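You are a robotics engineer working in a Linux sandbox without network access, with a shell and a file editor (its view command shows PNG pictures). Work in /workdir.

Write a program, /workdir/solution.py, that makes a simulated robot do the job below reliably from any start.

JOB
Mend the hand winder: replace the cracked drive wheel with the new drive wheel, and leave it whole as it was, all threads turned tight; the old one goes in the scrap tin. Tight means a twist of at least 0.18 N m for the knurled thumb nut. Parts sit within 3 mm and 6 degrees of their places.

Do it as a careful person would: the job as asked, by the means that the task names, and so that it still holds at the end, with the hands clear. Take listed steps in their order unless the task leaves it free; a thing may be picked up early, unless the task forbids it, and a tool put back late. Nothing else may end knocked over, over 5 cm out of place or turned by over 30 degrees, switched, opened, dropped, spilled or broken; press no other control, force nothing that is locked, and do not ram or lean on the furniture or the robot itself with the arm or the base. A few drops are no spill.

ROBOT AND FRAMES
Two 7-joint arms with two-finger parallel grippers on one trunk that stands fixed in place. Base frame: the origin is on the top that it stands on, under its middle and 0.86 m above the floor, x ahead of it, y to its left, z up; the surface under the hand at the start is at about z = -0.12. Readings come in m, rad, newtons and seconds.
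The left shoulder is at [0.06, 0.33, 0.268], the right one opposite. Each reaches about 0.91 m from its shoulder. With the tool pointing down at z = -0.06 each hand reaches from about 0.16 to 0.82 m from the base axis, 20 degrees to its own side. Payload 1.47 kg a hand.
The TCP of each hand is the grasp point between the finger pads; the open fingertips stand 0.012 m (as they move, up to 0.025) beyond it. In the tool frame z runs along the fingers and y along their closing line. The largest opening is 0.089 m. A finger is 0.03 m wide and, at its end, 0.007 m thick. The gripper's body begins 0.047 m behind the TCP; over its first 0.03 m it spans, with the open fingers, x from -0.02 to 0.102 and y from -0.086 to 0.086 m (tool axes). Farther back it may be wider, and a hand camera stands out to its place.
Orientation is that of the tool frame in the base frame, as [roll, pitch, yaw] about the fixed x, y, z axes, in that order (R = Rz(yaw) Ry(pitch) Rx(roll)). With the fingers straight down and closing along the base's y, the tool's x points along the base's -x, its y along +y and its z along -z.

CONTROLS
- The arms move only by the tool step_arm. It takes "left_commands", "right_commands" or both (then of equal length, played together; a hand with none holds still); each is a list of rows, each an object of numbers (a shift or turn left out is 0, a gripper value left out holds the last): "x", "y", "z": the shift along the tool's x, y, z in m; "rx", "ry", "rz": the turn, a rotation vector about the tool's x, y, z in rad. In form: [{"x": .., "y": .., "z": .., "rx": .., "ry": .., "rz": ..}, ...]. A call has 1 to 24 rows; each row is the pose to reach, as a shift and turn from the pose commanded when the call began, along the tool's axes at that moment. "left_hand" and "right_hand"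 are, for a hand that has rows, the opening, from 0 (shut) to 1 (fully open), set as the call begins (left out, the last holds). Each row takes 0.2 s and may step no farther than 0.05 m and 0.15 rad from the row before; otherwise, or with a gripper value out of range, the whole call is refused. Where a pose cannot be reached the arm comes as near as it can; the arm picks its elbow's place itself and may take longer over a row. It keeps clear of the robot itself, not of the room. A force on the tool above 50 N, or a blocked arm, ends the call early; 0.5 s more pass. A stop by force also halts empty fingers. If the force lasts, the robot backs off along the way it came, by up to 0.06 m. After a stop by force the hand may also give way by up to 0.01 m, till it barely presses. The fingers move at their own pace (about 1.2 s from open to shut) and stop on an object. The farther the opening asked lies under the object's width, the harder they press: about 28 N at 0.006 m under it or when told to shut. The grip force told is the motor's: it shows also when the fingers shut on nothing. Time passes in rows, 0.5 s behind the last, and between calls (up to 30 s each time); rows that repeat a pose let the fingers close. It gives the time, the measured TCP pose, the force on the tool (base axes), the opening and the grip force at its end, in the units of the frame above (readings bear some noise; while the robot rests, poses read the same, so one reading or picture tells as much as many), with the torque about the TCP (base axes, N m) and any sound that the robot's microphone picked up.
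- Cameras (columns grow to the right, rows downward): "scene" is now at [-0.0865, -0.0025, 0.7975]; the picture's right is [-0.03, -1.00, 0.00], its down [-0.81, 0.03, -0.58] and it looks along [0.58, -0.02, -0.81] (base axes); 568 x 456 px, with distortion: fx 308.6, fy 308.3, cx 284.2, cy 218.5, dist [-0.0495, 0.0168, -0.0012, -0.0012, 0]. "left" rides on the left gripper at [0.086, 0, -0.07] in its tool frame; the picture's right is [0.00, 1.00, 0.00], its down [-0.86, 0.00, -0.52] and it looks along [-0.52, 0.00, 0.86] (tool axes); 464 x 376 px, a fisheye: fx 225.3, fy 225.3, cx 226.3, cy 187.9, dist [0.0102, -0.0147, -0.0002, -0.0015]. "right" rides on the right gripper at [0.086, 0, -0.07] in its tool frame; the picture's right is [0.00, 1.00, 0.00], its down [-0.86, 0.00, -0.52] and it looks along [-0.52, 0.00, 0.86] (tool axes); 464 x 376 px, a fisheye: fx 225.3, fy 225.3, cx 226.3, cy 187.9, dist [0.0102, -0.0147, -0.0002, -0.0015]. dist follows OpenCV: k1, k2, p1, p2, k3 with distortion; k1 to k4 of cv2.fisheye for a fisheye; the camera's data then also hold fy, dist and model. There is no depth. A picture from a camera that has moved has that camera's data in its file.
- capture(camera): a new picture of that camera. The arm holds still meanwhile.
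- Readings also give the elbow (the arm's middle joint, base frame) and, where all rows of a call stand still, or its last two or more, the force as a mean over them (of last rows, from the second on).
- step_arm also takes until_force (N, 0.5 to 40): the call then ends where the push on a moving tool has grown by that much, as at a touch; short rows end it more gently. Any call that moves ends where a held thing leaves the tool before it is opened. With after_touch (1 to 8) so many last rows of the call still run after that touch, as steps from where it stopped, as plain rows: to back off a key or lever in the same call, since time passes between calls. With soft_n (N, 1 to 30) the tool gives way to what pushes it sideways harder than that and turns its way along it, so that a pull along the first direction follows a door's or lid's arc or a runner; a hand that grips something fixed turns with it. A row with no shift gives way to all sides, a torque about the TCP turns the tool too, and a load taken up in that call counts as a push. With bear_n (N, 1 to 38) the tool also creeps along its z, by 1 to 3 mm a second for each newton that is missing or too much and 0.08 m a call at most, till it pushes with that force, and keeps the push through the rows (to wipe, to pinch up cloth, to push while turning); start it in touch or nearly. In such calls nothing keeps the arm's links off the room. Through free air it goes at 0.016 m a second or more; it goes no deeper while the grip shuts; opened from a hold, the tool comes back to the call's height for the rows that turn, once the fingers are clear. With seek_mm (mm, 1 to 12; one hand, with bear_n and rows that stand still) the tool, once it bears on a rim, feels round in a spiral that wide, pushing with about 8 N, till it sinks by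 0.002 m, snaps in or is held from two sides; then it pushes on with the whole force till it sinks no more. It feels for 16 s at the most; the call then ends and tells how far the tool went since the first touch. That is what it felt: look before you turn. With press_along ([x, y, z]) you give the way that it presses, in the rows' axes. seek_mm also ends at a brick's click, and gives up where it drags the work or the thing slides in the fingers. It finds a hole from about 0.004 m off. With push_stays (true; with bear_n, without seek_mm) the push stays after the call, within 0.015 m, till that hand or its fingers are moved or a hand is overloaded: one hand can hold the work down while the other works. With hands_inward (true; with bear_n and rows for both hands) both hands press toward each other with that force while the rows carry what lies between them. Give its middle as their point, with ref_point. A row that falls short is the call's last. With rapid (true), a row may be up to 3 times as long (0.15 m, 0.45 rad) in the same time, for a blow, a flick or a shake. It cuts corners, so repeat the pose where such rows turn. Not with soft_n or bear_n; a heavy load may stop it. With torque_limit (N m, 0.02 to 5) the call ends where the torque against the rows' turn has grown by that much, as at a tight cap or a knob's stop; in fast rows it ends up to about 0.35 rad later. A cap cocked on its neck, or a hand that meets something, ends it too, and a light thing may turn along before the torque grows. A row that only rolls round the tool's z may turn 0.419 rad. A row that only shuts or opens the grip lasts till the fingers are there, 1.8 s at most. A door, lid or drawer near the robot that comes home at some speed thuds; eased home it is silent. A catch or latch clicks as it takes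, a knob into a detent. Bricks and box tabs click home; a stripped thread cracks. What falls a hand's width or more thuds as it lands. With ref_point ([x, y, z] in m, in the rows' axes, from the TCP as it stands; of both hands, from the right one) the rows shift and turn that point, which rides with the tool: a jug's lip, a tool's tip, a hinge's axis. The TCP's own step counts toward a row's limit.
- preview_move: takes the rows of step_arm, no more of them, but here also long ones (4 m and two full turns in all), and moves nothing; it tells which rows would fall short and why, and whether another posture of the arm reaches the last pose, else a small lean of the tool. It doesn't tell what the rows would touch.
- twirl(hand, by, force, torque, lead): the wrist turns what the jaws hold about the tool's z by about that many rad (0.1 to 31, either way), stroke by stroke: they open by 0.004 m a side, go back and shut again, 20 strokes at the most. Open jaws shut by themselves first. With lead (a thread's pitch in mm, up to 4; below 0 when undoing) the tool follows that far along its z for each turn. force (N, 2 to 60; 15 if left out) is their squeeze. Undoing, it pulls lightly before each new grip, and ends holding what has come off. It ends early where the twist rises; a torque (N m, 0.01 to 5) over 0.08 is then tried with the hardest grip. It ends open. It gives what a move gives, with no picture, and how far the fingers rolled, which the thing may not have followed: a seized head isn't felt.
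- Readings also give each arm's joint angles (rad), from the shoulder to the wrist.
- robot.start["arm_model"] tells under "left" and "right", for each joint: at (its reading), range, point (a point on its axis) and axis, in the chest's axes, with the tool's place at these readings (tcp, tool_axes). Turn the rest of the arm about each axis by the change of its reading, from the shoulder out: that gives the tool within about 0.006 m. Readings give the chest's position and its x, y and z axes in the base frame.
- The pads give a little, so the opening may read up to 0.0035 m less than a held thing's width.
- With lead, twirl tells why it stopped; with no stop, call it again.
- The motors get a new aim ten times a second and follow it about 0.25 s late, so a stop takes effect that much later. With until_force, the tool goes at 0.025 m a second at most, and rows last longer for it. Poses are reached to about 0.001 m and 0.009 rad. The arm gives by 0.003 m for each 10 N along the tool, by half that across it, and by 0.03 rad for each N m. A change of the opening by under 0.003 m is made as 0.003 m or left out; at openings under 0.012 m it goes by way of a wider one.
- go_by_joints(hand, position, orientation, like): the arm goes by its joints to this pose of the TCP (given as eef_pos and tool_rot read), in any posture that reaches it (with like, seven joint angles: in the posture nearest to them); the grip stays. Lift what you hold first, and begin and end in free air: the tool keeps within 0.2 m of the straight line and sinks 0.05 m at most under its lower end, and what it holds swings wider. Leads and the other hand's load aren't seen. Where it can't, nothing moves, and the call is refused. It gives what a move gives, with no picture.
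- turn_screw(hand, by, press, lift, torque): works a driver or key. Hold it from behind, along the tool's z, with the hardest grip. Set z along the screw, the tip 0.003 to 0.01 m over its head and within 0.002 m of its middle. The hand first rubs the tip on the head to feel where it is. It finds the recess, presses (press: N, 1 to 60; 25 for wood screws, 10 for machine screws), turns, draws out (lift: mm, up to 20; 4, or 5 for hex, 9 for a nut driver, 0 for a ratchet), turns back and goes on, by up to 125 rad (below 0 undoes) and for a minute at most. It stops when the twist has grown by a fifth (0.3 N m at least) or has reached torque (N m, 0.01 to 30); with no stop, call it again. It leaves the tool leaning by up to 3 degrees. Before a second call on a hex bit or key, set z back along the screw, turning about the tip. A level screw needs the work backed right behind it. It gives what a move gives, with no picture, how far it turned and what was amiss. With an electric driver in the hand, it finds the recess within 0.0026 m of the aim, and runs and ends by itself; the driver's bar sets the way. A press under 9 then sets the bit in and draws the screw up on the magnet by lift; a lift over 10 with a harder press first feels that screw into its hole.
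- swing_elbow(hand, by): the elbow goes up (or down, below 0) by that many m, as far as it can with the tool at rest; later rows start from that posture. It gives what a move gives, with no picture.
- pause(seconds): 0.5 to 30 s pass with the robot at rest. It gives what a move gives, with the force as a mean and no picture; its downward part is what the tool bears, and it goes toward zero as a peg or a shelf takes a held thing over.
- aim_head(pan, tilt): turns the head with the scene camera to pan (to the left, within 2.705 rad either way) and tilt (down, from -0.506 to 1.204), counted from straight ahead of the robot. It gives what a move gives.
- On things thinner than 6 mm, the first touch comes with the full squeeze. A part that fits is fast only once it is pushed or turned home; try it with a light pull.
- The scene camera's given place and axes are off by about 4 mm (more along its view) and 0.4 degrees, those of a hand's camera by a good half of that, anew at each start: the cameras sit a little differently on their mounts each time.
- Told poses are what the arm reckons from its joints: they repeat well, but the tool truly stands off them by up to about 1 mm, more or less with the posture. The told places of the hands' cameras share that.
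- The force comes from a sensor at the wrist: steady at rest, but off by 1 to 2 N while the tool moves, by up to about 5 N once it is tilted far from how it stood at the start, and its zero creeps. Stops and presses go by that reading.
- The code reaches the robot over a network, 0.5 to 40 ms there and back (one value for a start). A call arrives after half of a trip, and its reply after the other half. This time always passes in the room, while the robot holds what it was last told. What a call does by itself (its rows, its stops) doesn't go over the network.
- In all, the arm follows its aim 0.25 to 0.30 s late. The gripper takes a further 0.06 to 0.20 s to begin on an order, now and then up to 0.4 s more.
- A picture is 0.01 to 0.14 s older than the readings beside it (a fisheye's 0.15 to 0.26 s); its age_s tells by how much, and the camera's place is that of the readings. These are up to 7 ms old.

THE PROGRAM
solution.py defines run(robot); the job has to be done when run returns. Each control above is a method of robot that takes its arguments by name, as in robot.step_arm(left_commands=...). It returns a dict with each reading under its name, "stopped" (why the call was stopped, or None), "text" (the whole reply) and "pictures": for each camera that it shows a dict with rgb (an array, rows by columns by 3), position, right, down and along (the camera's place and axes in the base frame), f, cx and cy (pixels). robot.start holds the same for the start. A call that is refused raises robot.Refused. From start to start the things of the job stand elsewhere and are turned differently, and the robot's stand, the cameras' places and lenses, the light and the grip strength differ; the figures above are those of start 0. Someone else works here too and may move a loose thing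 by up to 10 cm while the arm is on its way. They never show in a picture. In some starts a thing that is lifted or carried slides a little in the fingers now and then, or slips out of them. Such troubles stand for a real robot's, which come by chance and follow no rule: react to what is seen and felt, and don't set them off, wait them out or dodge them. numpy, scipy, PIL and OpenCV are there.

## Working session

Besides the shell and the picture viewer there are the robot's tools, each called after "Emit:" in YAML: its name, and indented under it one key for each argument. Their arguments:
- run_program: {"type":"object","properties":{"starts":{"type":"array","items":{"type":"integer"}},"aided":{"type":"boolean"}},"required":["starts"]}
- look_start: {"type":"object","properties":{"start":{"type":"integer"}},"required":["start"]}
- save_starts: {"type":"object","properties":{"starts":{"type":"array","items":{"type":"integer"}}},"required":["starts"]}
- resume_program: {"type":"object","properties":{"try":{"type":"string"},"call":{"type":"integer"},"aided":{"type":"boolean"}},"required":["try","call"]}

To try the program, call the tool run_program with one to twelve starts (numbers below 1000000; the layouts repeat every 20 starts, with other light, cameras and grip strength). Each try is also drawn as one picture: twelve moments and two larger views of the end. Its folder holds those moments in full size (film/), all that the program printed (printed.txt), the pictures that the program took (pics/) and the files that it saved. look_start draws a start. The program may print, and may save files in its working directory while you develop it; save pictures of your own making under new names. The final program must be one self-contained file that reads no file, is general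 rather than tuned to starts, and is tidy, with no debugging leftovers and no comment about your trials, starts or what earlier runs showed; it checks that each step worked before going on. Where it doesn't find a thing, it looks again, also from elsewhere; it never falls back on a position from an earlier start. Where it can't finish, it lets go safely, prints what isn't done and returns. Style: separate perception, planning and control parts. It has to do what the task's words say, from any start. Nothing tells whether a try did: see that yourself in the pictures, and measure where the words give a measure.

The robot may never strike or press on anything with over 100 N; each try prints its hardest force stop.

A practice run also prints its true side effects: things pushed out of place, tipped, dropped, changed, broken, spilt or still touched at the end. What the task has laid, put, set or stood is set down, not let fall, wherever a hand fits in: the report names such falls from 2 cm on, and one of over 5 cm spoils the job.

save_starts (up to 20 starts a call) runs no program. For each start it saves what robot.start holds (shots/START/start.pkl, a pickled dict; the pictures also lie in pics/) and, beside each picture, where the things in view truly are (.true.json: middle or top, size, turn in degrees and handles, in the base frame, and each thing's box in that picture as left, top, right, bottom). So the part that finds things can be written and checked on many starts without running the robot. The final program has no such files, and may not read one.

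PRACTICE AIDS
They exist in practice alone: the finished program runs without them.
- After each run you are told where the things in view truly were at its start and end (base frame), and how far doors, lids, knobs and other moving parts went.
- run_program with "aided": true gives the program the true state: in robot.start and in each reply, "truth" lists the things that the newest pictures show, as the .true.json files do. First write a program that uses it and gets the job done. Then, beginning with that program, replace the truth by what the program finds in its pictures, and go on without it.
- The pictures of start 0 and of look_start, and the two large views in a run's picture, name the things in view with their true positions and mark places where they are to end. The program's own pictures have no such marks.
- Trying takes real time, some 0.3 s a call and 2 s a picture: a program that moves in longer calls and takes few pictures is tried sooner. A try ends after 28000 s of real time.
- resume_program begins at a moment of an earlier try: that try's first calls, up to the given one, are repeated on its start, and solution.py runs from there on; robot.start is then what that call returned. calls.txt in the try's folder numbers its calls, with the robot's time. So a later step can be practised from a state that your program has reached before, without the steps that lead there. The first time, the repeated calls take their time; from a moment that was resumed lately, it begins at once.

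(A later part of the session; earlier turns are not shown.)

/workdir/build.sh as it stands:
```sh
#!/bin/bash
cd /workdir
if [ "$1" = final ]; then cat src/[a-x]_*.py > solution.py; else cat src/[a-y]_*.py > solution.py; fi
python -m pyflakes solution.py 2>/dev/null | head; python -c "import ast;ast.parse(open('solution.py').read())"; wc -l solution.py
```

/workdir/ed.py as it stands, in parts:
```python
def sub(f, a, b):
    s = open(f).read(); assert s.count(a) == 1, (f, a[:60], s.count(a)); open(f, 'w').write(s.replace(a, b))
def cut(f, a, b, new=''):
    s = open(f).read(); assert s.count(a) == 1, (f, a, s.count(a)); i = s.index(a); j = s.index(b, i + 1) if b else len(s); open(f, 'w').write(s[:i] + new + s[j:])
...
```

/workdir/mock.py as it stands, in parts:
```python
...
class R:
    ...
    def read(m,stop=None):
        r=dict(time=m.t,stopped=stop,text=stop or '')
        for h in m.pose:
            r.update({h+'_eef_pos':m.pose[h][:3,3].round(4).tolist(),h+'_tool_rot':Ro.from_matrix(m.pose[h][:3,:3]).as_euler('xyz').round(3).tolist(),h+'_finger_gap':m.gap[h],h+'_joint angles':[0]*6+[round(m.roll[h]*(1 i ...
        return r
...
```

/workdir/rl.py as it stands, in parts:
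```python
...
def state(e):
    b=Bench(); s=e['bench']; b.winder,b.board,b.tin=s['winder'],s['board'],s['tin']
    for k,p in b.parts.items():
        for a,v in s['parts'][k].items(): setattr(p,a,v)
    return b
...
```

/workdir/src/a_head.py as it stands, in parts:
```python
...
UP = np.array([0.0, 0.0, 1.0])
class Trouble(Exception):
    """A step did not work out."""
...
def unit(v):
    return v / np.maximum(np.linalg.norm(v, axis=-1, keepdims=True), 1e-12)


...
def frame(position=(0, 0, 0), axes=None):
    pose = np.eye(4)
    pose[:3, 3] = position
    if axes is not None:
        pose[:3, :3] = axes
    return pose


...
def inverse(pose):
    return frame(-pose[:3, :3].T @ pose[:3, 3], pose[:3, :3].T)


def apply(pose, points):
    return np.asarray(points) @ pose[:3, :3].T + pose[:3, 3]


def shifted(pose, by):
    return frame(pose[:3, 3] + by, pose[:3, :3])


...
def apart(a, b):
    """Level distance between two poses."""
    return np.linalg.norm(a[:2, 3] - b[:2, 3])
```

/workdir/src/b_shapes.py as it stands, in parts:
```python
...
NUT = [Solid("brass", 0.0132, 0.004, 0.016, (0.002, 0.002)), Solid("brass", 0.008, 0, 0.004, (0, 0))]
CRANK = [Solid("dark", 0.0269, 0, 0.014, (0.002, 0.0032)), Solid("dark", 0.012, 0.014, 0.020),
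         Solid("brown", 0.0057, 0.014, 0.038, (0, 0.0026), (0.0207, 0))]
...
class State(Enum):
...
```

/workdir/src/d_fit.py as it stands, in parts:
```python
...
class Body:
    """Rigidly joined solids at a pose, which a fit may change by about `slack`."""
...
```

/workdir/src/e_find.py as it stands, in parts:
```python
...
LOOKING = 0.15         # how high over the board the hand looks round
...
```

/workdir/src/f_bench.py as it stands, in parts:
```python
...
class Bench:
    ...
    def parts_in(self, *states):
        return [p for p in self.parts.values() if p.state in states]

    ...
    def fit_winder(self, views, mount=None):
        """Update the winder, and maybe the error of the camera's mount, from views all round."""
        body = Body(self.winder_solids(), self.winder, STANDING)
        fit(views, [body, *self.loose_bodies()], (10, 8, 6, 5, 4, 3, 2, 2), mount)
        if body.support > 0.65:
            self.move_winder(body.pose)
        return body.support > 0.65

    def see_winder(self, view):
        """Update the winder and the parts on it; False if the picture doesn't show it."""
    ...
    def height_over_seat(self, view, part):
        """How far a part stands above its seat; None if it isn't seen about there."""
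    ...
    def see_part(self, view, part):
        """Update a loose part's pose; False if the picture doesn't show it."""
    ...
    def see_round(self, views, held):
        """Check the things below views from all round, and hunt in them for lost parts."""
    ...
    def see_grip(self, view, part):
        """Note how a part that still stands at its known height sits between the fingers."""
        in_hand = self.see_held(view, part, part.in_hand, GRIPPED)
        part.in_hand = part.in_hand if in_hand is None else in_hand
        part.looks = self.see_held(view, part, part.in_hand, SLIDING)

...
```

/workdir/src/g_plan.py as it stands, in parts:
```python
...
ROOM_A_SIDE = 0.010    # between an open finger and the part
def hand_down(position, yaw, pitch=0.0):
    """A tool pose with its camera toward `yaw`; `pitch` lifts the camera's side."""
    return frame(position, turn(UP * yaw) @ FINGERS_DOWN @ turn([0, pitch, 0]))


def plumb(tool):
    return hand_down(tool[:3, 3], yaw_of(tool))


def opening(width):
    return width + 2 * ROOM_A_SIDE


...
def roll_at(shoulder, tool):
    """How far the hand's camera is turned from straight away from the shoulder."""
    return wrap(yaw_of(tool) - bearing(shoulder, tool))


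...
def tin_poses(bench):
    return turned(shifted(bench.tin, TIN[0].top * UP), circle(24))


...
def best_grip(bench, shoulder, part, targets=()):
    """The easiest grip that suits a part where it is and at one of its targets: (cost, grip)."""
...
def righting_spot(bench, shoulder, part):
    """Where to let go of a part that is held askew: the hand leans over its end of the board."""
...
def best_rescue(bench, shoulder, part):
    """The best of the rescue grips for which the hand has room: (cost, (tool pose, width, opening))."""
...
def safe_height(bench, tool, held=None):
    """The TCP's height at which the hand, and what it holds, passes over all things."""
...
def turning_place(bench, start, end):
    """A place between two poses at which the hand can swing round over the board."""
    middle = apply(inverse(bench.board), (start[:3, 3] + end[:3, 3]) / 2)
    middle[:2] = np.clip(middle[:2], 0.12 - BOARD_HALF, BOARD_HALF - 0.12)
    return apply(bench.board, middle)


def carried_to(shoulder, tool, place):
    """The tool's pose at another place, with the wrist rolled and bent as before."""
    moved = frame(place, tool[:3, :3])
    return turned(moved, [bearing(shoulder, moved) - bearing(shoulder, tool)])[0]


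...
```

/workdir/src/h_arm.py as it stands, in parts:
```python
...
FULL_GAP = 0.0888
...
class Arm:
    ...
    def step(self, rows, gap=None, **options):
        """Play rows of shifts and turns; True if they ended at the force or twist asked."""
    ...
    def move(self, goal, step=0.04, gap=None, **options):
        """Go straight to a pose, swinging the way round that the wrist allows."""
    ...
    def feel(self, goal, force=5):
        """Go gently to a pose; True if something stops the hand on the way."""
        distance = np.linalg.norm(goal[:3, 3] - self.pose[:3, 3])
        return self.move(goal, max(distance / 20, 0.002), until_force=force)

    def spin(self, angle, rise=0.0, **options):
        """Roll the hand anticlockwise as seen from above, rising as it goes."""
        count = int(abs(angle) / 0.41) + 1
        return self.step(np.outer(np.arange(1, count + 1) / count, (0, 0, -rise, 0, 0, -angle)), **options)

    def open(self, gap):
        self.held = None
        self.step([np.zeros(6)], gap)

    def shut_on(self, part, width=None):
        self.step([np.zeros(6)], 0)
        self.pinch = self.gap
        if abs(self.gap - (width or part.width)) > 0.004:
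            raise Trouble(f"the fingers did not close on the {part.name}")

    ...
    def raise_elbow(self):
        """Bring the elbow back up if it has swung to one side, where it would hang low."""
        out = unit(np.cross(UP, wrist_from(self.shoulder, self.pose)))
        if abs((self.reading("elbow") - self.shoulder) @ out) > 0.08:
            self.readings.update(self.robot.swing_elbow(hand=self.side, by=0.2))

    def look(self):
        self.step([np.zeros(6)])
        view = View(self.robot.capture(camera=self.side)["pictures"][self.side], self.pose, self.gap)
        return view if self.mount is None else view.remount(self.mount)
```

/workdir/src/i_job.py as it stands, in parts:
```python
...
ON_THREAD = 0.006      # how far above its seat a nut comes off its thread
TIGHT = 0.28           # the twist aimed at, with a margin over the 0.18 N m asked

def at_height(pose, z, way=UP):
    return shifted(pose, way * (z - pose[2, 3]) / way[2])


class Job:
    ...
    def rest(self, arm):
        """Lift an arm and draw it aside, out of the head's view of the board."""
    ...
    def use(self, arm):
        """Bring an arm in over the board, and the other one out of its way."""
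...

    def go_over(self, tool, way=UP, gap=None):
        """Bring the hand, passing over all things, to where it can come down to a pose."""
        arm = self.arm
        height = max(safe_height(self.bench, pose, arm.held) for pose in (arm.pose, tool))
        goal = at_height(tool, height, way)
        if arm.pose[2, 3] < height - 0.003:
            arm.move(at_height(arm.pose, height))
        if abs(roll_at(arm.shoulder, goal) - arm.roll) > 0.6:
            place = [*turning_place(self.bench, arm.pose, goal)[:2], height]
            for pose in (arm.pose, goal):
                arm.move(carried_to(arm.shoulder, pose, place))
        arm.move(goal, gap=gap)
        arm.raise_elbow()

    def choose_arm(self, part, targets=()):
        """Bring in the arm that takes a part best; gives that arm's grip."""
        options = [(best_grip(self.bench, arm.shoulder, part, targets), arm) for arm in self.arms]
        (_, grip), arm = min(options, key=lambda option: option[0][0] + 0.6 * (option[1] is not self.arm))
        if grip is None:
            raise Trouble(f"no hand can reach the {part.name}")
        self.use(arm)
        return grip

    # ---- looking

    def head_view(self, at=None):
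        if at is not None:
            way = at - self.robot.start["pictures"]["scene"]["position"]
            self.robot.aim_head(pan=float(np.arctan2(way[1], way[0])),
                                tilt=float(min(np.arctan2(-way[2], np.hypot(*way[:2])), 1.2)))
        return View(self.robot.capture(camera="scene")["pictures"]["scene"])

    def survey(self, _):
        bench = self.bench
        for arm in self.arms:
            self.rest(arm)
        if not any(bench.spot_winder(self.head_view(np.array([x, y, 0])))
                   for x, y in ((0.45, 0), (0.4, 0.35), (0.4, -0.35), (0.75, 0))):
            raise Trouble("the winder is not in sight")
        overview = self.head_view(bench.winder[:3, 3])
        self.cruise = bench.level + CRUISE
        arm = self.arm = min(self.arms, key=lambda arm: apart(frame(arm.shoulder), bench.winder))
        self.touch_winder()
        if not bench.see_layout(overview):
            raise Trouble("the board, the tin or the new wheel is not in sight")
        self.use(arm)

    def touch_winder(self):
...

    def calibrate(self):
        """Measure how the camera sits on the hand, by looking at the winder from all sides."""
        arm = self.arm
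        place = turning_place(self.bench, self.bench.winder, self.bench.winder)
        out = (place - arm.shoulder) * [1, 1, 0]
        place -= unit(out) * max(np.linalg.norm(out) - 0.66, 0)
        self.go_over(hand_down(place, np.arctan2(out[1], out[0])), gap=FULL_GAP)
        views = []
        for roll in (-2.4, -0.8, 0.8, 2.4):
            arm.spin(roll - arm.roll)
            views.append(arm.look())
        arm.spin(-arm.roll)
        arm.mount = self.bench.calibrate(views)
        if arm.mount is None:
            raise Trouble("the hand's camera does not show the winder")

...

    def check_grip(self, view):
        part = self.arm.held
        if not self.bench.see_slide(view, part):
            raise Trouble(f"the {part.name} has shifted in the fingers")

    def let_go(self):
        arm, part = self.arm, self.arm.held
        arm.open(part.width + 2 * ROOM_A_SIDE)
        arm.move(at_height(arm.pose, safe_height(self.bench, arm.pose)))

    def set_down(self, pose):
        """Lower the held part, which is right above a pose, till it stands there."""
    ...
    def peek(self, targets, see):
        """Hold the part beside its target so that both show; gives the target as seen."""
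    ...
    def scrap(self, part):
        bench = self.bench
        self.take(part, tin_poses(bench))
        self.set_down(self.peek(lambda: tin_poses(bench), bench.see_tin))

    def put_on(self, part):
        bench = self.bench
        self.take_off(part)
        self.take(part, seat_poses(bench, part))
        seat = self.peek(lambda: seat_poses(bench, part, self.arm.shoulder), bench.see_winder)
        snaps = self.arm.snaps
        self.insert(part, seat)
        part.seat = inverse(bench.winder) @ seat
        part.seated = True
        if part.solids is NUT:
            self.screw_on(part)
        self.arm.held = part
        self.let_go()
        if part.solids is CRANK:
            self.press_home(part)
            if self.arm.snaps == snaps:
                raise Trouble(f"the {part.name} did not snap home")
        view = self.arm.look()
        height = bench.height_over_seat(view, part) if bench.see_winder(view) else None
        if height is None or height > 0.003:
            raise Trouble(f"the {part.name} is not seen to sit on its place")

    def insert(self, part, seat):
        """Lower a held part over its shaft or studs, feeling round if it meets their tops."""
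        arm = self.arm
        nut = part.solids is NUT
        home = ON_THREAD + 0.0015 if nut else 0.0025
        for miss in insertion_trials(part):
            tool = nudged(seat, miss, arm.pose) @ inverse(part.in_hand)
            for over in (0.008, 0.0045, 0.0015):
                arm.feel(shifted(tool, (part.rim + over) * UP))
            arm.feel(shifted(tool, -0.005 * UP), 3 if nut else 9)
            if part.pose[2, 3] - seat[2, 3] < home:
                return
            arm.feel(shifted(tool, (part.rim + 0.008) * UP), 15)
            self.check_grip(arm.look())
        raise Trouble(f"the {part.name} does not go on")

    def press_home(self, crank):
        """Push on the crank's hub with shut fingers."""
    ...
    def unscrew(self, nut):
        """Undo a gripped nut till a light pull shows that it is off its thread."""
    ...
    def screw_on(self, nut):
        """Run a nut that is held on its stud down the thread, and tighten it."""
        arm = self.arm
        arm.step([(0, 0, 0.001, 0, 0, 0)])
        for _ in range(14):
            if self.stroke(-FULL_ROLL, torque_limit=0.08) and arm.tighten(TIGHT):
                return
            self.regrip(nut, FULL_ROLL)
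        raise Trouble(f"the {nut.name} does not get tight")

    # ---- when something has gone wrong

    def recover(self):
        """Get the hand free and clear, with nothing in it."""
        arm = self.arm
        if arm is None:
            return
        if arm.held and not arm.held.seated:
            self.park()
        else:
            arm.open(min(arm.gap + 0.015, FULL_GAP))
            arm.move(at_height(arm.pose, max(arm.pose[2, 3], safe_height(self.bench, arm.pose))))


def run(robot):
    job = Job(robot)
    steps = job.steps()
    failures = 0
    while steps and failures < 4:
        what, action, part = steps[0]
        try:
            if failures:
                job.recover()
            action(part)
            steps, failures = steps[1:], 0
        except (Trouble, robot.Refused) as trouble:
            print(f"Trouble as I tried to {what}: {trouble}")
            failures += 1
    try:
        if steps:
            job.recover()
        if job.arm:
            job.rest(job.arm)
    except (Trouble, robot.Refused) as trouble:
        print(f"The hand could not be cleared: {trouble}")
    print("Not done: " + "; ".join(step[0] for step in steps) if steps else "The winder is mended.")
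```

```bash
cd /workdir && cat src/g_plan.py src/h_arm.py src/y_debug.py
```

```text
# ======================================================================================
# Planning
# ======================================================================================

FINGERS_DOWN = np.diag([1.0, -1.0, -1.0])
WRIST = 0.247          # from the TCP back to the wrist
ROOM_A_SIDE = 0.010    # between an open finger and the part


def hand_down(position, yaw, pitch=0.0):
    """A tool pose with its camera toward `yaw`; `pitch` lifts the camera's side."""
    return frame(position, turn(UP * yaw) @ FINGERS_DOWN @ turn([0, pitch, 0]))


def plumb(tool):
    return hand_down(tool[:3, 3], yaw_of(tool))


def opening(width):
    return width + 2 * ROOM_A_SIDE


def wrist_from(shoulder, tool):
    return tool[:3, 3] - WRIST * tool[:3, 2] - shoulder


def bearing(shoulder, tool):
    out = wrist_from(shoulder, tool)
    return np.arctan2(out[1], out[0])


def roll_at(shoulder, tool):
    """How far the hand's camera is turned from straight away from the shoulder."""
    return wrap(yaw_of(tool) - bearing(shoulder, tool))


def strain(shoulder, tool):
    """How awkward a tool pose is for the arm; infinite if it is out of reach."""
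    out = wrist_from(shoulder, tool)
    distance, roll = np.linalg.norm(out[:2]), abs(roll_at(shoulder, tool))
    stretch = np.hypot(distance - 0.076, out[2])
    if stretch > 0.635 or distance < 0.19 or roll > 2.6:
        return np.inf
    lean = np.arccos(np.clip(-tool[2, 2], -1, 1))
    return (4 * ramp(stretch, 0.56, 0.635) ** 2 + 4 * ramp(distance, 0.3, 0.19) ** 2
            + 0.6 * (roll / 2.6) ** 4 + 3 * lean)


@cache
def hand_points(gap):
    """Points all over the fingers, the hand's body and the wrist, in the tool's frame."""
    boxes = [(s.at, s.half, s.bottom, s.top, 0.006 if s.half[1] < 0.01 else 0.012) for s in finger_solids(gap)]
    boxes += [((0.041, 0), (0.061, 0.086), -0.1, -0.047, 0.014), ((0, 0), (0.05, 0.05), -0.29, -0.1, 0.025)]
    points = []
    for at, half, back, front, spacing in boxes:
        spans = [(at[0] - half[0], at[0] + half[0]), (at[1] - half[1], at[1] + half[1]), (back, front)]
        points += product(*(np.linspace(a, b, int((b - a) / spacing) + 2) for a, b in spans))
    return np.array(points)


def crowding(bench, obstacles, tool, gap):
    """How near the hand comes to things, or to what may stand beyond the board."""
    points = hand_points(gap)
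    hand, nearest = apply(tool, points), 1.0
    for body in obstacles:
        local = apply(inverse(body.pose), hand[hand[:, 2] < body.top + 0.005])
        for solid in body.solids:
            beside, above = np.maximum(solid.beside(local), 0), np.maximum(local[:, 2] - solid.top, 0)
            nearest = np.hypot(beside, 4 * above).min(initial=nearest)
    if nearest < 0.003:
        return np.inf
    leeway = 0.5 * (hand[:, 2] - bench.level) * (points[:, 2] <= -0.1)
    return 5 * ramp(nearest, 0.015, 0) ** 2 + 15 * max(np.max(bench.off_board(hand) - leeway), 0)


def grips(part):
    """Tool poses, in the part's frame, in which the fingers can take it."""
    reach = fingertip(part.width) - 0.01
    for yaw in circle(2 if part.solids is PLATE else 24):
        for pitch in (0, 0.2, 0.4, 0.6) if part.slim else (0,):
            pads = hand_down((0, 0, part.tips + 0.01), yaw, pitch)
            yield shifted(pads, -reach * pads[:3, 2])


def hand_cost(bench, shoulder, obstacles, tool, gap):
    cost = strain(shoulder, tool)
    return cost + crowding(bench, obstacles, tool, gap) if np.isfinite(cost) else cost


def seat_poses(bench, part, shoulder=None):
    """The poses in which a part may go on; a held nut goes on with the wrist wound back."""
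    seat = bench.winder @ part.seat
    poses = [seat] if part.keeps_turn else turned(seat, circle(24))
    if part.solids is NUT and shoulder is not None:
        return [pose for pose in poses if 2.0 < roll_at(shoulder, pose @ inverse(part.in_hand)) < 2.6]
    return poses


def tin_poses(bench):
    return turned(shifted(bench.tin, TIN[0].top * UP), circle(24))


def best_pose(bench, shoulder, part, grip, poses):
    """Of several poses for a held part, the easiest for the hand: (cost, pose)."""
    obstacles = bench.bodies(part)
    costs = [hand_cost(bench, shoulder, obstacles, pose @ grip, opening(part.width))
             + 0.1 * abs(np.sin(yaw_of(pose @ grip) - yaw_of(bench.winder))) for pose in poses]
    return min(costs), poses[int(np.argmin(costs))]


def best_grip(bench, shoulder, part, targets=()):
    """The easiest grip that suits a part where it is and at one of its targets: (cost, grip)."""
    options = sorted(((best_pose(bench, shoulder, part, grip, [part.pose])[0], k, grip)
                      for k, grip in enumerate(grips(part))), key=lambda option: option[:2])
    best = np.inf, None
    for cost, _, grip in options:
        if cost < best[0]:
            cost += best_pose(bench, shoulder, part, grip, targets)[0] if targets else 0
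            best = (cost, grip) if cost < best[0] else best
    return best


def free_spot(bench, shoulder, part, grip, stances, reserved=(), side=np.zeros(3)):
    """A pose on the board for a part held in this grip, in one of the stances; or None.

    With a `side`, it lies that way from the winder.
    """
    obstacles = bench.bodies(part) + list(reserved)
    places = apply(bench.board, lattice(BOARD_HALF[0], 0.02))
    places = places[(bench.off_board(places) < -0.03) & ((places - bench.winder[:3, 3]) @ side >= 0)]
    places[:, 2] = bench.level
    options = []
    for k, stance in enumerate(stances):
        points = apply(stance, part.corners[::2]) + places[:, None]
        room = np.min([body.beside(points) for body in obstacles], axis=(0, 2))
        inside = -bench.off_board(points).max(axis=1)
        for place, a, b in zip(places, room, inside):
            if a > 0.02 and b > 0.012:
                pose = shifted(stance, place)
                cost = (4 * ramp(a, 0.055, 0.02) ** 2 + ramp(b, 0.04, 0.012) + 0.2 * (k > 0)
                        + 2 * apart(pose, bench.winder))
                options.append((cost + strain(shoulder, pose @ grip), cost, pose))
    best = np.inf, None
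    for least, cost, pose in sorted(options, key=lambda option: option[0]):
        if least < best[0]:
            cost += hand_cost(bench, shoulder, obstacles, pose @ grip, opening(part.width))
            best = (cost, pose) if cost < best[0] else best
    return best[1]


def parking_spot(bench, shoulder, part):
    """A free spot for a held part that leaves room for the long plate, while that is still on."""
    stances = turned(upright((0, 0, 0), yaw_of(bench.winder)), circle(4))
    plate, reserved = bench.parts["plate"], []
    if plate.seated and not bench.parts["new"].seated:
        grip = min(grips(plate), key=lambda grip: strain(shoulder, plate.pose @ grip))
        reserved = [free_spot(bench, shoulder, plate, grip, stances)]
    return free_spot(bench, shoulder, part, inverse(part.in_hand), stances,
                     [Body(PLATE, pose) for pose in reserved if pose is not None])


def righting_pitches(grip):
    """The hand's pitches, each with its cost, by how nearly they stand up a part held so."""
    pitches = np.linspace(-0.42, 1.2, 28)
    leans = np.arccos(np.clip(np.sin(pitches) * grip[2, 0] - np.cos(pitches) * grip[2, 2], -1, 1))
    return sorted(zip(6 * leans ** 2 + 4.5 * np.maximum(pitches - 0.6, 0) ** 2 + 0.1 * np.abs(pitches), pitches))


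def righting_spot(bench, shoulder, part):
    """Where to let go of a part that is held askew: the hand leans over its end of the board."""
    grip = inverse(part.in_hand)
    own_end = bench.board[:3, 0] * np.sign(bench.board[1, 0] * shoulder[1])
    for _, pitch in righting_pitches(grip):
        stance = hand_down((0, 0, 0), np.arctan2(-own_end[1], -own_end[0]), pitch) @ part.in_hand
        stance = shifted(stance, -apply(stance, part.corners)[:, 2].min() * UP)
        spot = free_spot(bench, shoulder, part, grip, [stance], side=own_end * (pitch > 0.5))
        if spot is not None:
            return spot
    return None


def pinches(part):
    """Where the fingers can pinch a part, in its frame: (middle, closing line, width)."""
    if part.solids is PLATE:
        return [(part.middle + [x, 0, 0], [0, way, 0], part.width)
                for x in np.linspace(-0.06, 0.06, 7) for way in (-1, 1)]
    length = max(s.top for s in part.solids if s.at == (0, 0))
    return [*[(part.middle, [np.cos(a), np.sin(a), 0], part.width) for a in circle(24)],
            *[(UP * length / 2, UP * way, length) for way in (-1, 1)]]


def rescue_grips(part):
    """Ways of taking a part that lies anyhow: (cost, tool pose, width, opening)."""
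    for middle, line, width in pinches(part):
        point, line = apply(part.pose, middle), part.pose[:3, :3] @ line
        if abs(line[2]) > 0.72:
            continue
        down = unit(line[2] * line - UP)
        for pitch, aside, depth, room in product(np.linspace(-0.42, 0.42, 7), (0, -0.008, 0.008),
                                                 (0.011, 0.006, 0.002, -0.001), (0.008, 0.003)):
            axes = np.column_stack([np.cross(line, down), line, down]) @ turn([0, pitch, 0])
            tool = frame(point - axes @ [aside, 0, fingertip(width) - depth], axes)
            grip = inverse(part.pose) @ tool
            overlap = depth + abs(grip[2, 2]) * min(part.trunk.top - part.middle[2], 0.012)
            if overlap > 0.0035:
                cost = 2 * ramp(overlap, 0.009, 0.003) + 40 * abs(aside) + 20 * abs(middle[0]) - 150 * room
                yield cost + righting_pitches(grip)[0][0], tool, width, width + 2 * room


def best_rescue(bench, shoulder, part):
    """The best of the rescue grips for which the hand has room: (cost, (tool pose, width, opening))."""
    obstacles, itself = bench.bodies(part), Body(part.solids, part.pose)
    best = np.inf, None
    for cost, tool, width, gap in sorted(rescue_grips(part), key=lambda option: option[0]):
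        if cost + strain(shoulder, tool) < best[0]:
            hand = apply(tool, hand_points(width + 0.004))
            if np.all(hand[:, 2] > bench.floor(hand)) and itself.distance(hand).min() > 0:
                cost += hand_cost(bench, shoulder, obstacles, tool, gap)
                best = (cost, (tool, width, gap)) if cost < best[0] else best
    return best


def insertion_trials(part):
    """Shifts and turns off the seen place of a seat, in tool axes, in the order to try them."""
    shifts = [(0, 0), (-1.3, 0), (1.3, 0), (0, -1.3), (0, 1.3), (-1.5, -1.5), (1.5, 1.5), (-1.5, 1.5), (1.5, -1.5)]
    trials = [np.array([x, y, 0, 0, 0, 0]) * 0.001 for x, y in shifts]
    if part.solids is PLATE:
        trials[3:3] = [np.array([0, 0, 0, 0, 0, yaw]) for yaw in (0.012, -0.012)]
    return trials


def crank_presses(crank):
    """Tool poses with the shut fingertips on the crank's hub, a little away from its knob."""
    return [crank.pose @ hand_down((-0.005, 0, CRANK[1].top + fingertip(0)), yaw) for yaw in circle(2)]


def safe_height(bench, tool, held=None):
    """The TCP's height at which the hand, and what it holds, passes over all things."""
    below = -np.min(hand_points(0.04) @ tool[2, :3])
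    if held is not None:
        foot = apply(tool @ held.in_hand, held.corners)[:, 2].min()
        below = max(below, tool[2, 3] - foot)
    return max(body.top for body in bench.bodies(held)) + 0.012 + below


def turning_place(bench, start, end):
    """A place between two poses at which the hand can swing round over the board."""
    middle = apply(inverse(bench.board), (start[:3, 3] + end[:3, 3]) / 2)
    middle[:2] = np.clip(middle[:2], 0.12 - BOARD_HALF, BOARD_HALF - 0.12)
    return apply(bench.board, middle)


def carried_to(shoulder, tool, place):
    """The tool's pose at another place, with the wrist rolled and bent as before."""
    moved = frame(place, tool[:3, :3])
    return turned(moved, [bearing(shoulder, moved) - bearing(shoulder, tool)])[0]


def straight(start, end, step, swing):
    """Rows from one pose to another; `swing` tells which way round the vertical they turn."""
    rest = rotvec(start[:3, :3].T @ turn(-swing * UP) @ end[:3, :3])
    shift = end[:3, 3] - start[:3, 3]
    count = int(max(np.linalg.norm(shift) / step, (abs(swing) + np.linalg.norm(rest)) / 0.14)) + 1
    return [frame(start[:3, 3] + shift * t, turn(swing * t * UP) @ start[:3, :3] @ turn(rest * t))
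            for t in np.arange(1, count + 1) / count]


# ======================================================================================
# Control
# ======================================================================================

FULL_GAP = 0.0888
FULL_ROLL = 2.95       # how far the wrist rolls either way


class Arm:
    """One arm with its gripper and its camera."""

    def __init__(self, robot, readings, side):
        self.robot, self.readings, self.side = robot, readings, side
        model = robot.start["arm_model"][side]
        self.shoulder = np.add(model["point"][1], robot.start["chest position"])
        self.roll_sign = np.sign(model["axis"][6][2])
        self.mount = None    # the error of the camera's mount, once it is known
        self.held = None     # the part that it carries
        self.pinch = 0.0     # the opening at which the fingers last closed on something
        self.snaps = 0       # how often something was heard to snap home

    def reading(self, name):
        return np.array(self.readings[f"{self.side}_{name}"])

    @property
    def pose(self):
        return frame(self.reading("eef_pos"), Rotation.from_euler("xyz", self.reading("tool_rot")).as_matrix())

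    @property
    def gap(self):
        return self.reading("finger_gap")

    @property
    def load(self):
        return -self.reading("contact_force")[2]

    @property
    def roll(self):
        return self.roll_sign * self.reading("joint angles")[6]

    def step(self, rows, gap=None, **options):
        """Play rows of shifts and turns; True if they ended at the force or twist asked."""
        options[f"{self.side}_commands"] = [dict(zip(("x", "y", "z", "rx", "ry", "rz"), map(float, row)))
                                            for row in rows]
        if gap is not None:
            options[f"{self.side}_hand"] = float(min(gap / FULL_GAP, 1))
        self.readings.update(self.robot.step_arm(**options))
        self.snaps += "snap" in self.readings["text"].partition("heard")[2]
        part, stopped = self.held, self.readings["stopped"]
        if part:
            part.pose = self.pose @ part.in_hand
            if self.gap < self.pinch / 2 or "left the tool" in (stopped or ""):
                self.held, part.state = None, State.LOST
                raise Trouble(f"the {part.name} slipped out of the fingers")
        if stopped and "asked" not in stopped:
            raise Trouble(stopped)
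        return bool(stopped)

    def move(self, goal, step=0.04, gap=None, **options):
        """Go straight to a pose, swinging the way round that the wrist allows."""
        start = self.pose
        swing = (roll_at(self.shoulder, goal) - self.roll
                 + wrap(bearing(self.shoulder, goal) - bearing(self.shoulder, start)))
        swing += wrap(yaw_of(goal) - yaw_of(start) - swing)
        poses = straight(start, goal, step, swing)
        for first in range(0, len(poses), 24):
            rows = [inverse(self.pose) @ pose for pose in poses[first:first + 24]]
            if self.step([[*row[:3, 3], *rotvec(row[:3, :3])] for row in rows], gap, **options):
                return True
        return False

    def feel(self, goal, force=5):
        """Go gently to a pose; True if something stops the hand on the way."""
        distance = np.linalg.norm(goal[:3, 3] - self.pose[:3, 3])
        return self.move(goal, max(distance / 20, 0.002), until_force=force)

    def spin(self, angle, rise=0.0, **options):
        """Roll the hand anticlockwise as seen from above, rising as it goes."""
        count = int(abs(angle) / 0.41) + 1
        return self.step(np.outer(np.arange(1, count + 1) / count, (0, 0, -rise, 0, 0, -angle)), **options)

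    def open(self, gap):
        self.held = None
        self.step([np.zeros(6)], gap)

    def shut_on(self, part, width=None):
        self.step([np.zeros(6)], 0)
        self.pinch = self.gap
        if abs(self.gap - (width or part.width)) > 0.004:
            raise Trouble(f"the fingers did not close on the {part.name}")

    def tighten(self, torque):
        """Turn a gripped nut on, by a turn at most; True if it took the twist.  It ends open."""
        self.readings.update(self.robot.twirl(hand=self.side, by=6, force=30, torque=torque, lead=1))
        return "torque asked" in (self.readings["stopped"] or "")

    def raise_elbow(self):
        """Bring the elbow back up if it has swung to one side, where it would hang low."""
        out = unit(np.cross(UP, wrist_from(self.shoulder, self.pose)))
        if abs((self.reading("elbow") - self.shoulder) @ out) > 0.08:
            self.readings.update(self.robot.swing_elbow(hand=self.side, by=0.2))

    def look(self):
        self.step([np.zeros(6)])
        view = View(self.robot.capture(camera=self.side)["pictures"][self.side], self.pose, self.gap)
        return view if self.mount is None else view.remount(self.mount)


# ---- dev only
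import pickle as _pk, time as _time, traceback as _tb
_LOG = []; _F = open('steps.txt', 'w'); _S = {'n': 0, 't': 0, 'truth': {}}
def _p(*a):
    print(f"[{_S['n']} {_S['t']:.0f}s]", *a); print('##', *a, file=_F, flush=True)
def _mm(v): return np.round(np.asarray(v) * 1e3, 1).tolist()
class _Proxy:
    def __init__(s, r): s._r = r; s.start = r.start; s.Refused = r.Refused
    def __getattr__(s, name):
        f = getattr(s._r, name)
        def g(**kw):
            r = f(**kw); _S['n'] += 1; _S['t'] = r.get('time', _S['t'])
            h = 'left' if 'left_commands' in kw else 'right' if 'right_commands' in kw else kw.get('hand', _S.get('h', 'left')); _S['h'] = h
            if name == 'capture':
                _S['truth'] = {}
                for t in r.get('truth', []):
                    if 'centre' in t and 'size' in t: _S['truth'].setdefault(t['name'], []).append(t)
                c = kw['camera']; R = _S.get('last', {})
                e = dict(name=f"{_S['n']}", cam=c, pic=r['pictures'][c], truth=r.get('truth'), time=_S['t'], where=[x.name for x in _tb.extract_stack()[-5:-1]])
                if c != 'scene': e.update(p=np.array(R[c + '_eef_pos']), R=Rotation.from_euler('xyz', R[c + '_tool_rot']).as_matrix(), gap=R[c + '_finger_gap'])
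                j = _S.get('job')
                if j:
                    b = j.bench; e['bench'] = dict(winder=b.winder, board=b.board, tin=b.tin, parts={k: {a: getattr(p, a) for a in ('seat', 'seated', 'pose', 'in_hand', 'looks')} for k, p in b.parts.items()}, mount={a.side: a.mount for a in j.arms}, held=[k for k, p in b.parts.items() if j.arm and p is j.arm.held])
                _LOG.append(e); print(_S['n'], 'capture', c, e['where'], file=_F)
                return r
            _S['last'] = r
            rows = kw.get(h + '_commands', [])
            ex = ' | '.join(l for l in r['text'].split('\n') if not l.startswith(('time', 'left_', 'right_', 'chest', 'head pan', 'left joints allow', 'right joints allow', 'stops so far')))
            o = {k: (round(v, 3) if isinstance(v, float) else v) for k, v in kw.items() if 'commands' not in k}
            print(_S['n'], f"{r['time']:.1f}", name, h[0], len(rows), [round(v, 4) for v in rows[-1].values()] if rows else '', o, '->', r[h + '_eef_pos'], r[h + '_tool_rot'], 'q7', r[h + '_joint angles'][6], 'el', r[h + '_elbow'], 'F', r[h + '_contact_force'], 'T', r[h + '_wrist_torque'], 'gap', r[h + '_finger_gap'], ex.replace('the force on the tool changed by as much as was asked', 'TOUCH').replace("the commanded pose now lies on the row's line", ''), file=_F, flush=True)
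            if ex and ('asked' not in ex or 'heard' in ex) and name == 'step_arm' and 'pop' not in ex: _p('TEXT', ex[:60])
            return r
        return g
_TN = {'winding core': ('winding core', 0.031), 'hand crank': ('hand crank', 0.019), 'bridge plate': ('bridge plate', 0.004), 'cracked drive wheel': ('cracked drive wheel', 0.026), 'new drive wheel': ('drive wheel', 0.026)}
def _err(part, pose):
    n, h = _TN.get(part.name, ('knurled thumb nut', 0.008)); ts = _S['truth'].get(n)
    if not ts or pose is None: return ''
    c = apply(pose, [0, 0, h]); t = min(ts, key=lambda t: np.linalg.norm(c - t['centre']))
    return f"err {_mm(c - t['centre'])} yaw {np.degrees(yaw_of(pose)):.1f}/{t['yaw']} tilt {np.degrees(lean_of(pose)):.0f}/{t['tilt']}"
def _hook(cls, name, after):
    f = getattr(cls, name)
    def g(s, *a, **k):
        t = _time.process_time(); r = f(s, *a, **k); x = after(s, r, *a)
        if x is not None: print('##', name, x, f'cpu {_time.process_time() - t:.1f}', file=_F, flush=True)
        return r
    setattr(cls, name, g)
def _werr(b):
    t = _S['truth'].get('winder base')
    return f"{_mm(b.winder[:3, 3])} {np.degrees(yaw_of(b.winder)):.2f} " + (f"err {_mm(b.winder[:2, 3] - t[0]['centre'][:2])} {t[0]['yaw']}" if t else '')
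_hook(Bench, 'see_winder', lambda b, r, v: (r, _werr(b)))
_hook(Bench, 'range_winder', lambda b, r, v: (r, _werr(b)))
_hook(Bench, 'calibrate', lambda b, r, v: (None if r is None else _mm(r), _werr(b)))
_hook(Bench, 'see_layout', lambda b, r, v: (r, [None if x is None else _mm(x[:2, 3]) for x in (b.board, b.tin, b.parts['new'].pose)]))
_hook(Bench, 'see_tin', lambda b, r, v: (r, _mm(b.tin[:2, 3])))
_hook(Bench, 'see_part', lambda b, r, v, p: (r, p.name, _mm(p.pose[:3, 3]), _err(p, p.pose)))
_hook(Bench, 'height_over_seat', lambda b, r, v, p: (p.name, None if r is None else _mm(r)))
_hook(Bench, 'see_held', lambda b, r, v, p, g, sl: (p.name, None if r is None else (_mm((r - g)[:3, 3]), _mm(rotvec(r[:3, :3] @ g[:3, :3].T))), _err(p, None if r is None else v.tool @ r)))
_hook(Bench, 'see_slide', lambda b, r, v, p: (r, p.name, _err(p, v.tool @ p.in_hand)))
_init = Job.__init__
def _i(s, r): _init(s, r); _S['job'] = s
Job.__init__ = _i
for _n in ('take_off', 'scrap', 'put_on', 'insert', 'recover'):
    def _w(f, n):
        def g(s, *a):
            x = (n, a[0].name if a else '')
            _p(*x) if n == 'recover' else print('##', *x, file=_F)
            return f(s, *a)
        return g
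    setattr(Job, _n, _w(getattr(Job, _n), _n))
_tinit = Trouble.__init__
class _Halt(BaseException): pass
def _ti(s, m):
    _tinit(s, m); _p('TROUBLE', m[:80]); j = _S.get('job')
    if j and j.arm and not _S.get('busy'):
        _S['busy'] = True
        j.robot.capture(camera='scene'); j.robot.capture(camera=j.arm.side)
        if _HALT and ('slipped' in m or 'left the tool' in m):
            j.arm.held = None; j.arm.move(shifted(j.arm.pose, 0.1 * UP)); j.arm.look(); j.rest(j.arm); j.head_view(j.bench.board[:3, 3]); raise _Halt
        _S['busy'] = False
_HALT = False
Trouble.__init__ = _ti
_run = run
def run(robot):
    try: _run(_Proxy(robot))
    except _Halt: pass
    finally:
        _p('end'); _pk.dump(_LOG, open('log.pkl', 'wb')); _F.close()
```

```bash
cd /workdir && cat ed.py && cat > /tmp/e2.py <<'EOF'
from ed import *
cut(J, "    def go_over(self", "    # ---- looking", '''    def go_over(self, tool, way=UP, gap=None):
        """Bring the hand, passing over all things, to where it can come down to a pose."""
        arm, ends = self.arm, [self.arm.pose, tool]
        swings = abs(roll_at(arm.shoulder, tool) - arm.roll) > 0.6
        height = max(tool[2, 3], *(safe_height(self.bench, pose, arm.held)
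                                   for pose in ends + swings * [plumb(pose) for pose in ends]))
        if arm.pose[2, 3] < height - 0.003:
            arm.move(at_height(arm.pose, height))
        if swings:
            place = [*turning_place(self.bench, *ends)[:2], height]
            for pose in ends:
                arm.move(carried_to(arm.shoulder, plumb(pose), place))
        arm.move(at_height(tool, height, way), gap=gap)
        arm.raise_elbow()

    def choose_arm(self, plan):
        """Bring in the arm for whose shoulder `plan` gives the least cost; gives its grip, or None."""
        options = [(plan(arm.shoulder), arm) for arm in self.arms]
        (_, grip), arm = min(options, key=lambda option: option[0][0] + 0.6 * (option[1] is not self.arm))
        if grip is not None:
            self.use(arm)
        return grip

    def nearest_arm(self, pose):
        return min(self.arms, key=lambda arm: apart(frame(arm.shoulder), pose) - 0.1 * (arm is self.arm))

''')
sub(J, "arm = self.arm = min(self.arms, key=lambda arm: apart(frame(arm.shoulder), bench.winder))", "arm = self.arm = self.nearest_arm(bench.winder)")
sub(J, '''            raise Trouble("the board, the tin or the new wheel is not in sight")
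        self.use(arm)
''', '''            raise Trouble("the board or the tin is not in sight")
        self.use(arm)
        self.tidy()
''')
cut(J, "    def calibrate(self", "    def check_grip(", '''    def look_round(self, at):
        """Pictures from four sides of the board about a pose."""
        arm = self.arm
        place = turning_place(self.bench, at, at)
        out = (place - arm.shoulder) * [1, 1, 0]
        place += LOOKING * UP - unit(out) * max(np.linalg.norm(out) - 0.66, 0)
        self.go_over(hand_down(place, np.arctan2(out[1], out[0])), gap=None if arm.held else FULL_GAP)
        views = []
        for roll in (-2.4, -0.8, 0.8, 2.4):
            arm.spin(roll - arm.roll)
            views.append(arm.look())
        arm.spin(-arm.roll)
        return views

    def calibrate(self):
        """Measure how the camera sits on the hand, by looking at the winder from all sides."""
        mount = np.zeros(6)
        if not self.bench.fit_winder(self.look_round(self.bench.winder), mount):
            raise Trouble("the hand's camera does not show the winder")
        self.arm.mount = mount

    def find(self, part):
        """Look at a part that the hand stands over; gives how far it stands above its seat."""
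        bench, view = self.bench, self.arm.look()
        if not part.seated:
            if not bench.see_part(view, part):
                part.state = State.LOST
                raise Trouble(f"the {part.name} is not where it was")
            return None
        if not bench.see_winder(view):
            raise Trouble("the winder is not where it was")
        return bench.height_over_seat(view, part)

    # ---- handling

    def take(self, part, targets=()):
        """Grip a part where it is and lift it clear."""
        for _ in range(4):
            grip = self.choose_arm(lambda shoulder: best_grip(self.bench, shoulder, part, targets))
            if grip is None:
                part.state = State.SEATED if part.seated else State.FALLEN
                raise Trouble(f"no hand can take the {part.name} where it is")
            expected = part.pose
            self.go_over(expected @ grip, expected[:3, 2], opening(part.width))
            raised = self.find(part)
            if np.abs(apply(part.pose, part.corners) - apply(expected, part.corners)).max() < 0.012:
                break
        else:
            raise Trouble(f"the {part.name} does not stay in one place")
        if raised is not None and raised > HOME:
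            part.pose = shifted(part.pose, raised * UP)
        arm, axis = self.arm, part.pose[:3, 2]
        tool = part.pose @ grip
        arm.move(at_height(tool, arm.pose[2, 3], axis))
        if arm.feel(shifted(tool, 0.006 * axis)) or arm.feel(tool):
            raise Trouble(f"the fingers met something on their way to the {part.name}")
        arm.shut_on(part)
        part.in_hand = inverse(arm.pose) @ part.pose
        part.in_hand[1, 3] = 0
        if part.seated and part.solids is NUT:
            self.unscrew(part)
        self.bench.see_grip(arm.look(), part)
        self.lift(part, (part.rim + 0.003) * axis)

    def lift(self, part, by):
        """Draw a gripped part gently off what it sits on."""
        arm = self.arm
        start, arm.held = arm.pose, part
        if arm.feel(shifted(start, by), part.pull) or arm.load > 8:
            arm.feel(start)
            arm.held = None
            raise Trouble(f"the {part.name} does not come free")
        part.state = State.LOOSE

''')
sub(J, '''        arm, part = self.arm, self.arm.held
        arm.open(part.width + 2 * ROOM_A_SIDE)
        arm.move(at_height(arm.pose, safe_height(self.bench, arm.pose)))
''', '''        self.arm.open(opening(self.arm.gap))
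        self.rise()
''')
sub(J, '''    def choose_arm(self, plan):''', '''    def rise(self):
        arm = self.arm
        arm.move(at_height(arm.pose, max(arm.pose[2, 3], safe_height(self.bench, arm.pose, arm.held))))

    def choose_arm(self, plan):''')
sub(J, '''        self.take(part, tin_poses(bench))
        self.set_down(self.peek(lambda: tin_poses(bench), bench.see_tin))
''', '''        self.take(part, tin_poses(bench))
        self.set_down(self.peek(lambda: tin_poses(bench), bench.see_tin))
        part.state = State.SCRAPPED
''')
cut(J, "        part.seated = True\n", "    def insert(", '''        part.state = State.SEATED
        if part.solids is NUT:
            self.screw_on(part)
        self.let_go()
        if part.solids is CRANK:
            self.press_home(part)
            if self.arm.snaps == snaps:
                raise Trouble(f"the {part.name} did not snap home")
        raised = self.find(part)
        if raised is None or raised > HOME:
            raise Trouble(f"the {part.name} is not seen to sit on its place")

''')
sub(J, '''TIGHT = 0.28 ''', '''HOME = 0.003           # a part that is seen higher than this above its seat is not home
TIGHT = 0.28 ''')
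s = open(J).read()
s = s[:s.index("    # ---- when something has gone wrong")] + '''    # ---- when something has gone wrong

    def recover(self):
        """Get the hand free, see what lies where, and stand up whatever has fallen."""
        if self.arm and self.bench.tin is not None:
            self.free_hand()
            self.check_round(self.arm, self.arm.pose)
            if self.arm.held:
                self.stand_up()
            self.tidy()

    def free_hand(self):
        arm = self.arm
        if arm.held is None or arm.held.seated:
            arm.open(arm.gap + 0.015)
        self.rise()

    def check_round(self, arm, at):
        self.use(arm)
        self.bench.see_round(self.look_round(at), arm.held)

    def tidy(self):
        """Search the board for lost parts, and stand up the fallen ones, the uppermost first."""
        bench = self.bench
        places = [bench.board @ frame((x, 0, 0)) for x in (-0.2, 0, 0.2)]
        for _ in range(10):
            lost, fallen = bench.parts_in(State.LOST), bench.parts_in(State.FALLEN)
            if lost and places:
                places.sort(key=lambda place: -apart(place, self.arm.pose))
                self.check_round(self.nearest_arm(places[-1]), places.pop())
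            elif fallen:
                self.rescue(max(fallen, key=lambda part: Body(part.solids, part.pose).top))
        for part in bench.parts_in(State.LOST, State.FALLEN):
            raise Trouble(f"the {part.name} {part.state.value}")

    def rescue(self, part):
        """Pick up a fallen part as it lies, and stand it up."""
        grip = self.choose_arm(lambda shoulder: best_rescue(self.bench, shoulder, part))
        if grip is None:
            raise Trouble(f"no hand can take the {part.name} as it lies")
        arm, (tool, width, gap) = self.arm, grip
        way = unit(UP - tool[2, 1] * tool[:3, 1])
        self.go_over(tool, way, gap)
        touched = arm.feel(shifted(tool, 0.006 * way), 3) or arm.feel(tool, 3)
        if touched and arm.pose[2, 3] > tool[2, 3] + 0.003:
            raise Trouble(f"the fingers met something on their way to the {part.name}")
        arm.shut_on(part, width)
        part.in_hand = inverse(arm.pose) @ part.pose
        self.lift(part, 0.03 * UP)
        self.stand_up()

    def put_aside(self):
        """Set the held part on the board, as nearly upright as the hand can turn it."""
        arm, part = self.arm, self.arm.held
        spot = righting_spot(self.bench, arm.shoulder, part)
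        if spot is None:
            raise Trouble(f"there is no room for the {part.name}")
        tool = spot @ inverse(part.in_hand)
        self.go_over(tool)
        if not arm.feel(shifted(tool, 0.008 * UP), 4):
            arm.feel(shifted(tool, -0.02 * UP), 3)
        self.let_go()

    def stand_up(self):
        part = self.arm.held
        self.put_aside()
        part.state = State.LOST
        self.check_round(self.arm, part.pose)

    def withdraw(self):
        """End with empty hands, clear of the work."""
        if self.arm:
            self.free_hand()
            if self.arm.held:
                self.put_aside()
            self.rest(self.arm)


def run(robot):
    job = Job(robot)
    steps = job.steps()
    failures = 0
    while steps and failures < 5:
        what, action, part = steps[0]
        try:
            if failures:
                job.recover()
            action(part)
            steps, failures = steps[1:], 0
        except (Trouble, robot.Refused) as trouble:
            print(f"Trouble as I tried to {what}: {trouble}")
            failures += 1
    try:
        job.withdraw()
    except (Trouble, robot.Refused) as trouble:
        print(f"The hand could not be cleared: {trouble}")
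    print("Not done: " + "; ".join(step[0] for step in steps) if steps else "The winder is mended.")
'''
open(J, 'w').write(s)
EOF
python - <<'EOF'
import sys; sys.path.insert(0,'/workdir')
exec(open('/tmp/e2.py').read())
EOF
./build.sh; grep -h height_over_seat runs/017_*/steps.txt | awk '{print $(NF-2)}' | tr -d ')' | sort -n | tr '\n' ' '; cat exp11.py rl.py
```

```text
def sub(f, a, b):
    s = open(f).read(); assert s.count(a) == 1, (f, a[:60], s.count(a)); open(f, 'w').write(s.replace(a, b))
def cut(f, a, b, new=''):
    s = open(f).read(); assert s.count(a) == 1, (f, a, s.count(a)); i = s.index(a); j = s.index(b, i + 1) if b else len(s); open(f, 'w').write(s[:i] + new + s[j:])
A, B, C, D, E, F, G, H, J, Y = ('/workdir/src/' + n + '.py' for n in 'a_head b_shapes c_cam d_fit e_find f_bench g_plan h_arm i_job y_debug'.split())
1872 solution.py
-2.0 -1.1 -1.0 -1.0 -0.9 -0.9 -0.8 -0.8 -0.6 -0.6 -0.5 -0.4 -0.4 -0.3 -0.3 -0.1 0.0 0.1 0.1 0.2 0.2 0.2 0.2 0.2 0.4 0.5 0.5 0.7 
# practice only: let each part go somewhere along its carry, and photograph where it lands
def _run(robot):
    job = Job(robot); b = job.bench
    job.survey(None)
    rng = np.random.default_rng(int(abs(robot.start['right_eef_pos'][0]) * 1e4))
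    for key in ('core', 'crank', 'nut_a', 'nut_b', 'plate', 'old', 'new'):
        part = b.parts[key]
        try:
            job.take(part); arm = job.arm
            goal = (b.winder @ part.seat if key == 'new' else b.tin if key == 'old' else parking_spot(b, arm.shoulder, part))
            arm.move(at_height(arm.pose, safe_height(b, arm.pose, part)))
            f = rng.uniform(0.05, 0.9); d = (goal[:3, 3] - part.pose[:3, 3]) * [1, 1, 0]
            arm.move(shifted(arm.pose, max(f - 0.02 / np.linalg.norm(d), 0) * d))
            arm.held = None; at = part.pose
            arm.move(shifted(arm.pose, 0.05 * unit(d)), 0.02, gap=min(part.width + 0.03, FULL_GAP))
            place = turning_place(b, at, at); out = place - arm.shoulder
            arm.move(at_height(arm.pose, b.level + 0.15), gap=FULL_GAP)
            arm.move(carried_to(arm.shoulder, arm.pose, [*place[:2], b.level + 0.15]))
            arm.move(hand_down([*place[:2], b.level + 0.15], yaw_of(arm.pose)))
            first = _S['n']; seen = {}
            for roll in (-2.4, -0.8, 0.8, 2.4):
                arm.spin(roll - arm.roll); arm.look(); seen.update(_S['truth']); _LOG[-1]['drop'] = (key, at)
            arm.spin(-arm.roll)
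            n, h = _TN.get(part.name, ('knurled thumb nut', 0.008))
            ts = [t for t in seen.get(n, []) if part.solids is not NUT or all(np.linalg.norm(apply(p.pose, [0, 0, h]) - t['centre']) > 0.006 for p in b.parts.values() if p.solids is NUT and p is not part)]
            if not ts: _p('DROP', key, 'not seen'); part.pose = None; continue
            t = min(ts, key=lambda t: np.linalg.norm(at[:3, 3] - t['centre']))
            _p('DROP', key, f'f {f:.2f} from', _mm(apply(inverse(b.winder), at[:3, 3])), 'to', _mm(apply(inverse(b.winder), t['centre'])), 'tilt', t['tilt'], 'yaw', t['yaw'])
            part.pose = upright(np.array(t['centre']) - h * UP, np.radians(t['yaw']))
        except (Trouble, robot.Refused) as e:
            if job.arm.held: job.arm.held = None
            job.recover()
    job.rest(job.arm); job.head_view(b.board[:3, 3])
# helpers to replay logged pictures with the current source
import pickle,glob,time,numpy as np,cv2
for f in sorted(glob.glob('/workdir/src/[a-x]_*.py')): exec(open(f).read())
def LOG(run): return {e['name']:e for e in pickle.load(open(f'/workdir/runs/{run}/log.pkl','rb'))}
def state(e):
    b=Bench(); s=e['bench']; b.winder,b.board,b.tin=s['winder'],s['board'],s['tin']
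    for k,p in b.parts.items():
        for a,v in s['parts'][k].items(): setattr(p,a,v)
    return b
def view(e,mount=True):
    if e['cam']=='scene': return View(e['pic'])
    v=View(e['pic'],frame(e['p'],e['R']),e['gap']); m=e['bench']['mount'][e['cam']]
    return v.remount(m) if mount and m is not None else v
def paint(v,bodies,k=2,crop=None):
    im=cv2.resize(v.rgb.astype(np.uint8),None,fx=k,fy=k,interpolation=cv2.INTER_CUBIC)
    for i,b in enumerate(bodies):
        p,n,o=outline_seen(v,b,[x for x in bodies if x is not b])
        for x,y in v.project(apply(b.pose,p)): cv2.circle(im,(int((x+.5)*k),int((y+.5)*k)),1,[(0,255,0),(255,0,255),(0,255,255),(255,255,0)][i%4],-1)
    if crop: x,y,w=crop; im=im[y*k:(y+w*3//4)*k,x*k:(x+w)*k]
    return im
def save(ims,c=2,w=700):
    ims=[cv2.resize(i,(w,w*3//4),interpolation=cv2.INTER_AREA) for i in ims]
    while len(ims)%c: ims.append(np.zeros_like(ims[0]))
    cv2.imwrite('/workdir/v/a.png',np.vstack([np.hstack(ims[i:i+c]) for i in range(0,len(ims),c)])[...,::-1])
def mm(v): return np.round(np.asarray(v)*1e3,1).tolist()
def truth(e,name): return [t for t in e['truth'] or [] if t['name']==name and 'size' in t and 'centre' in t]
```

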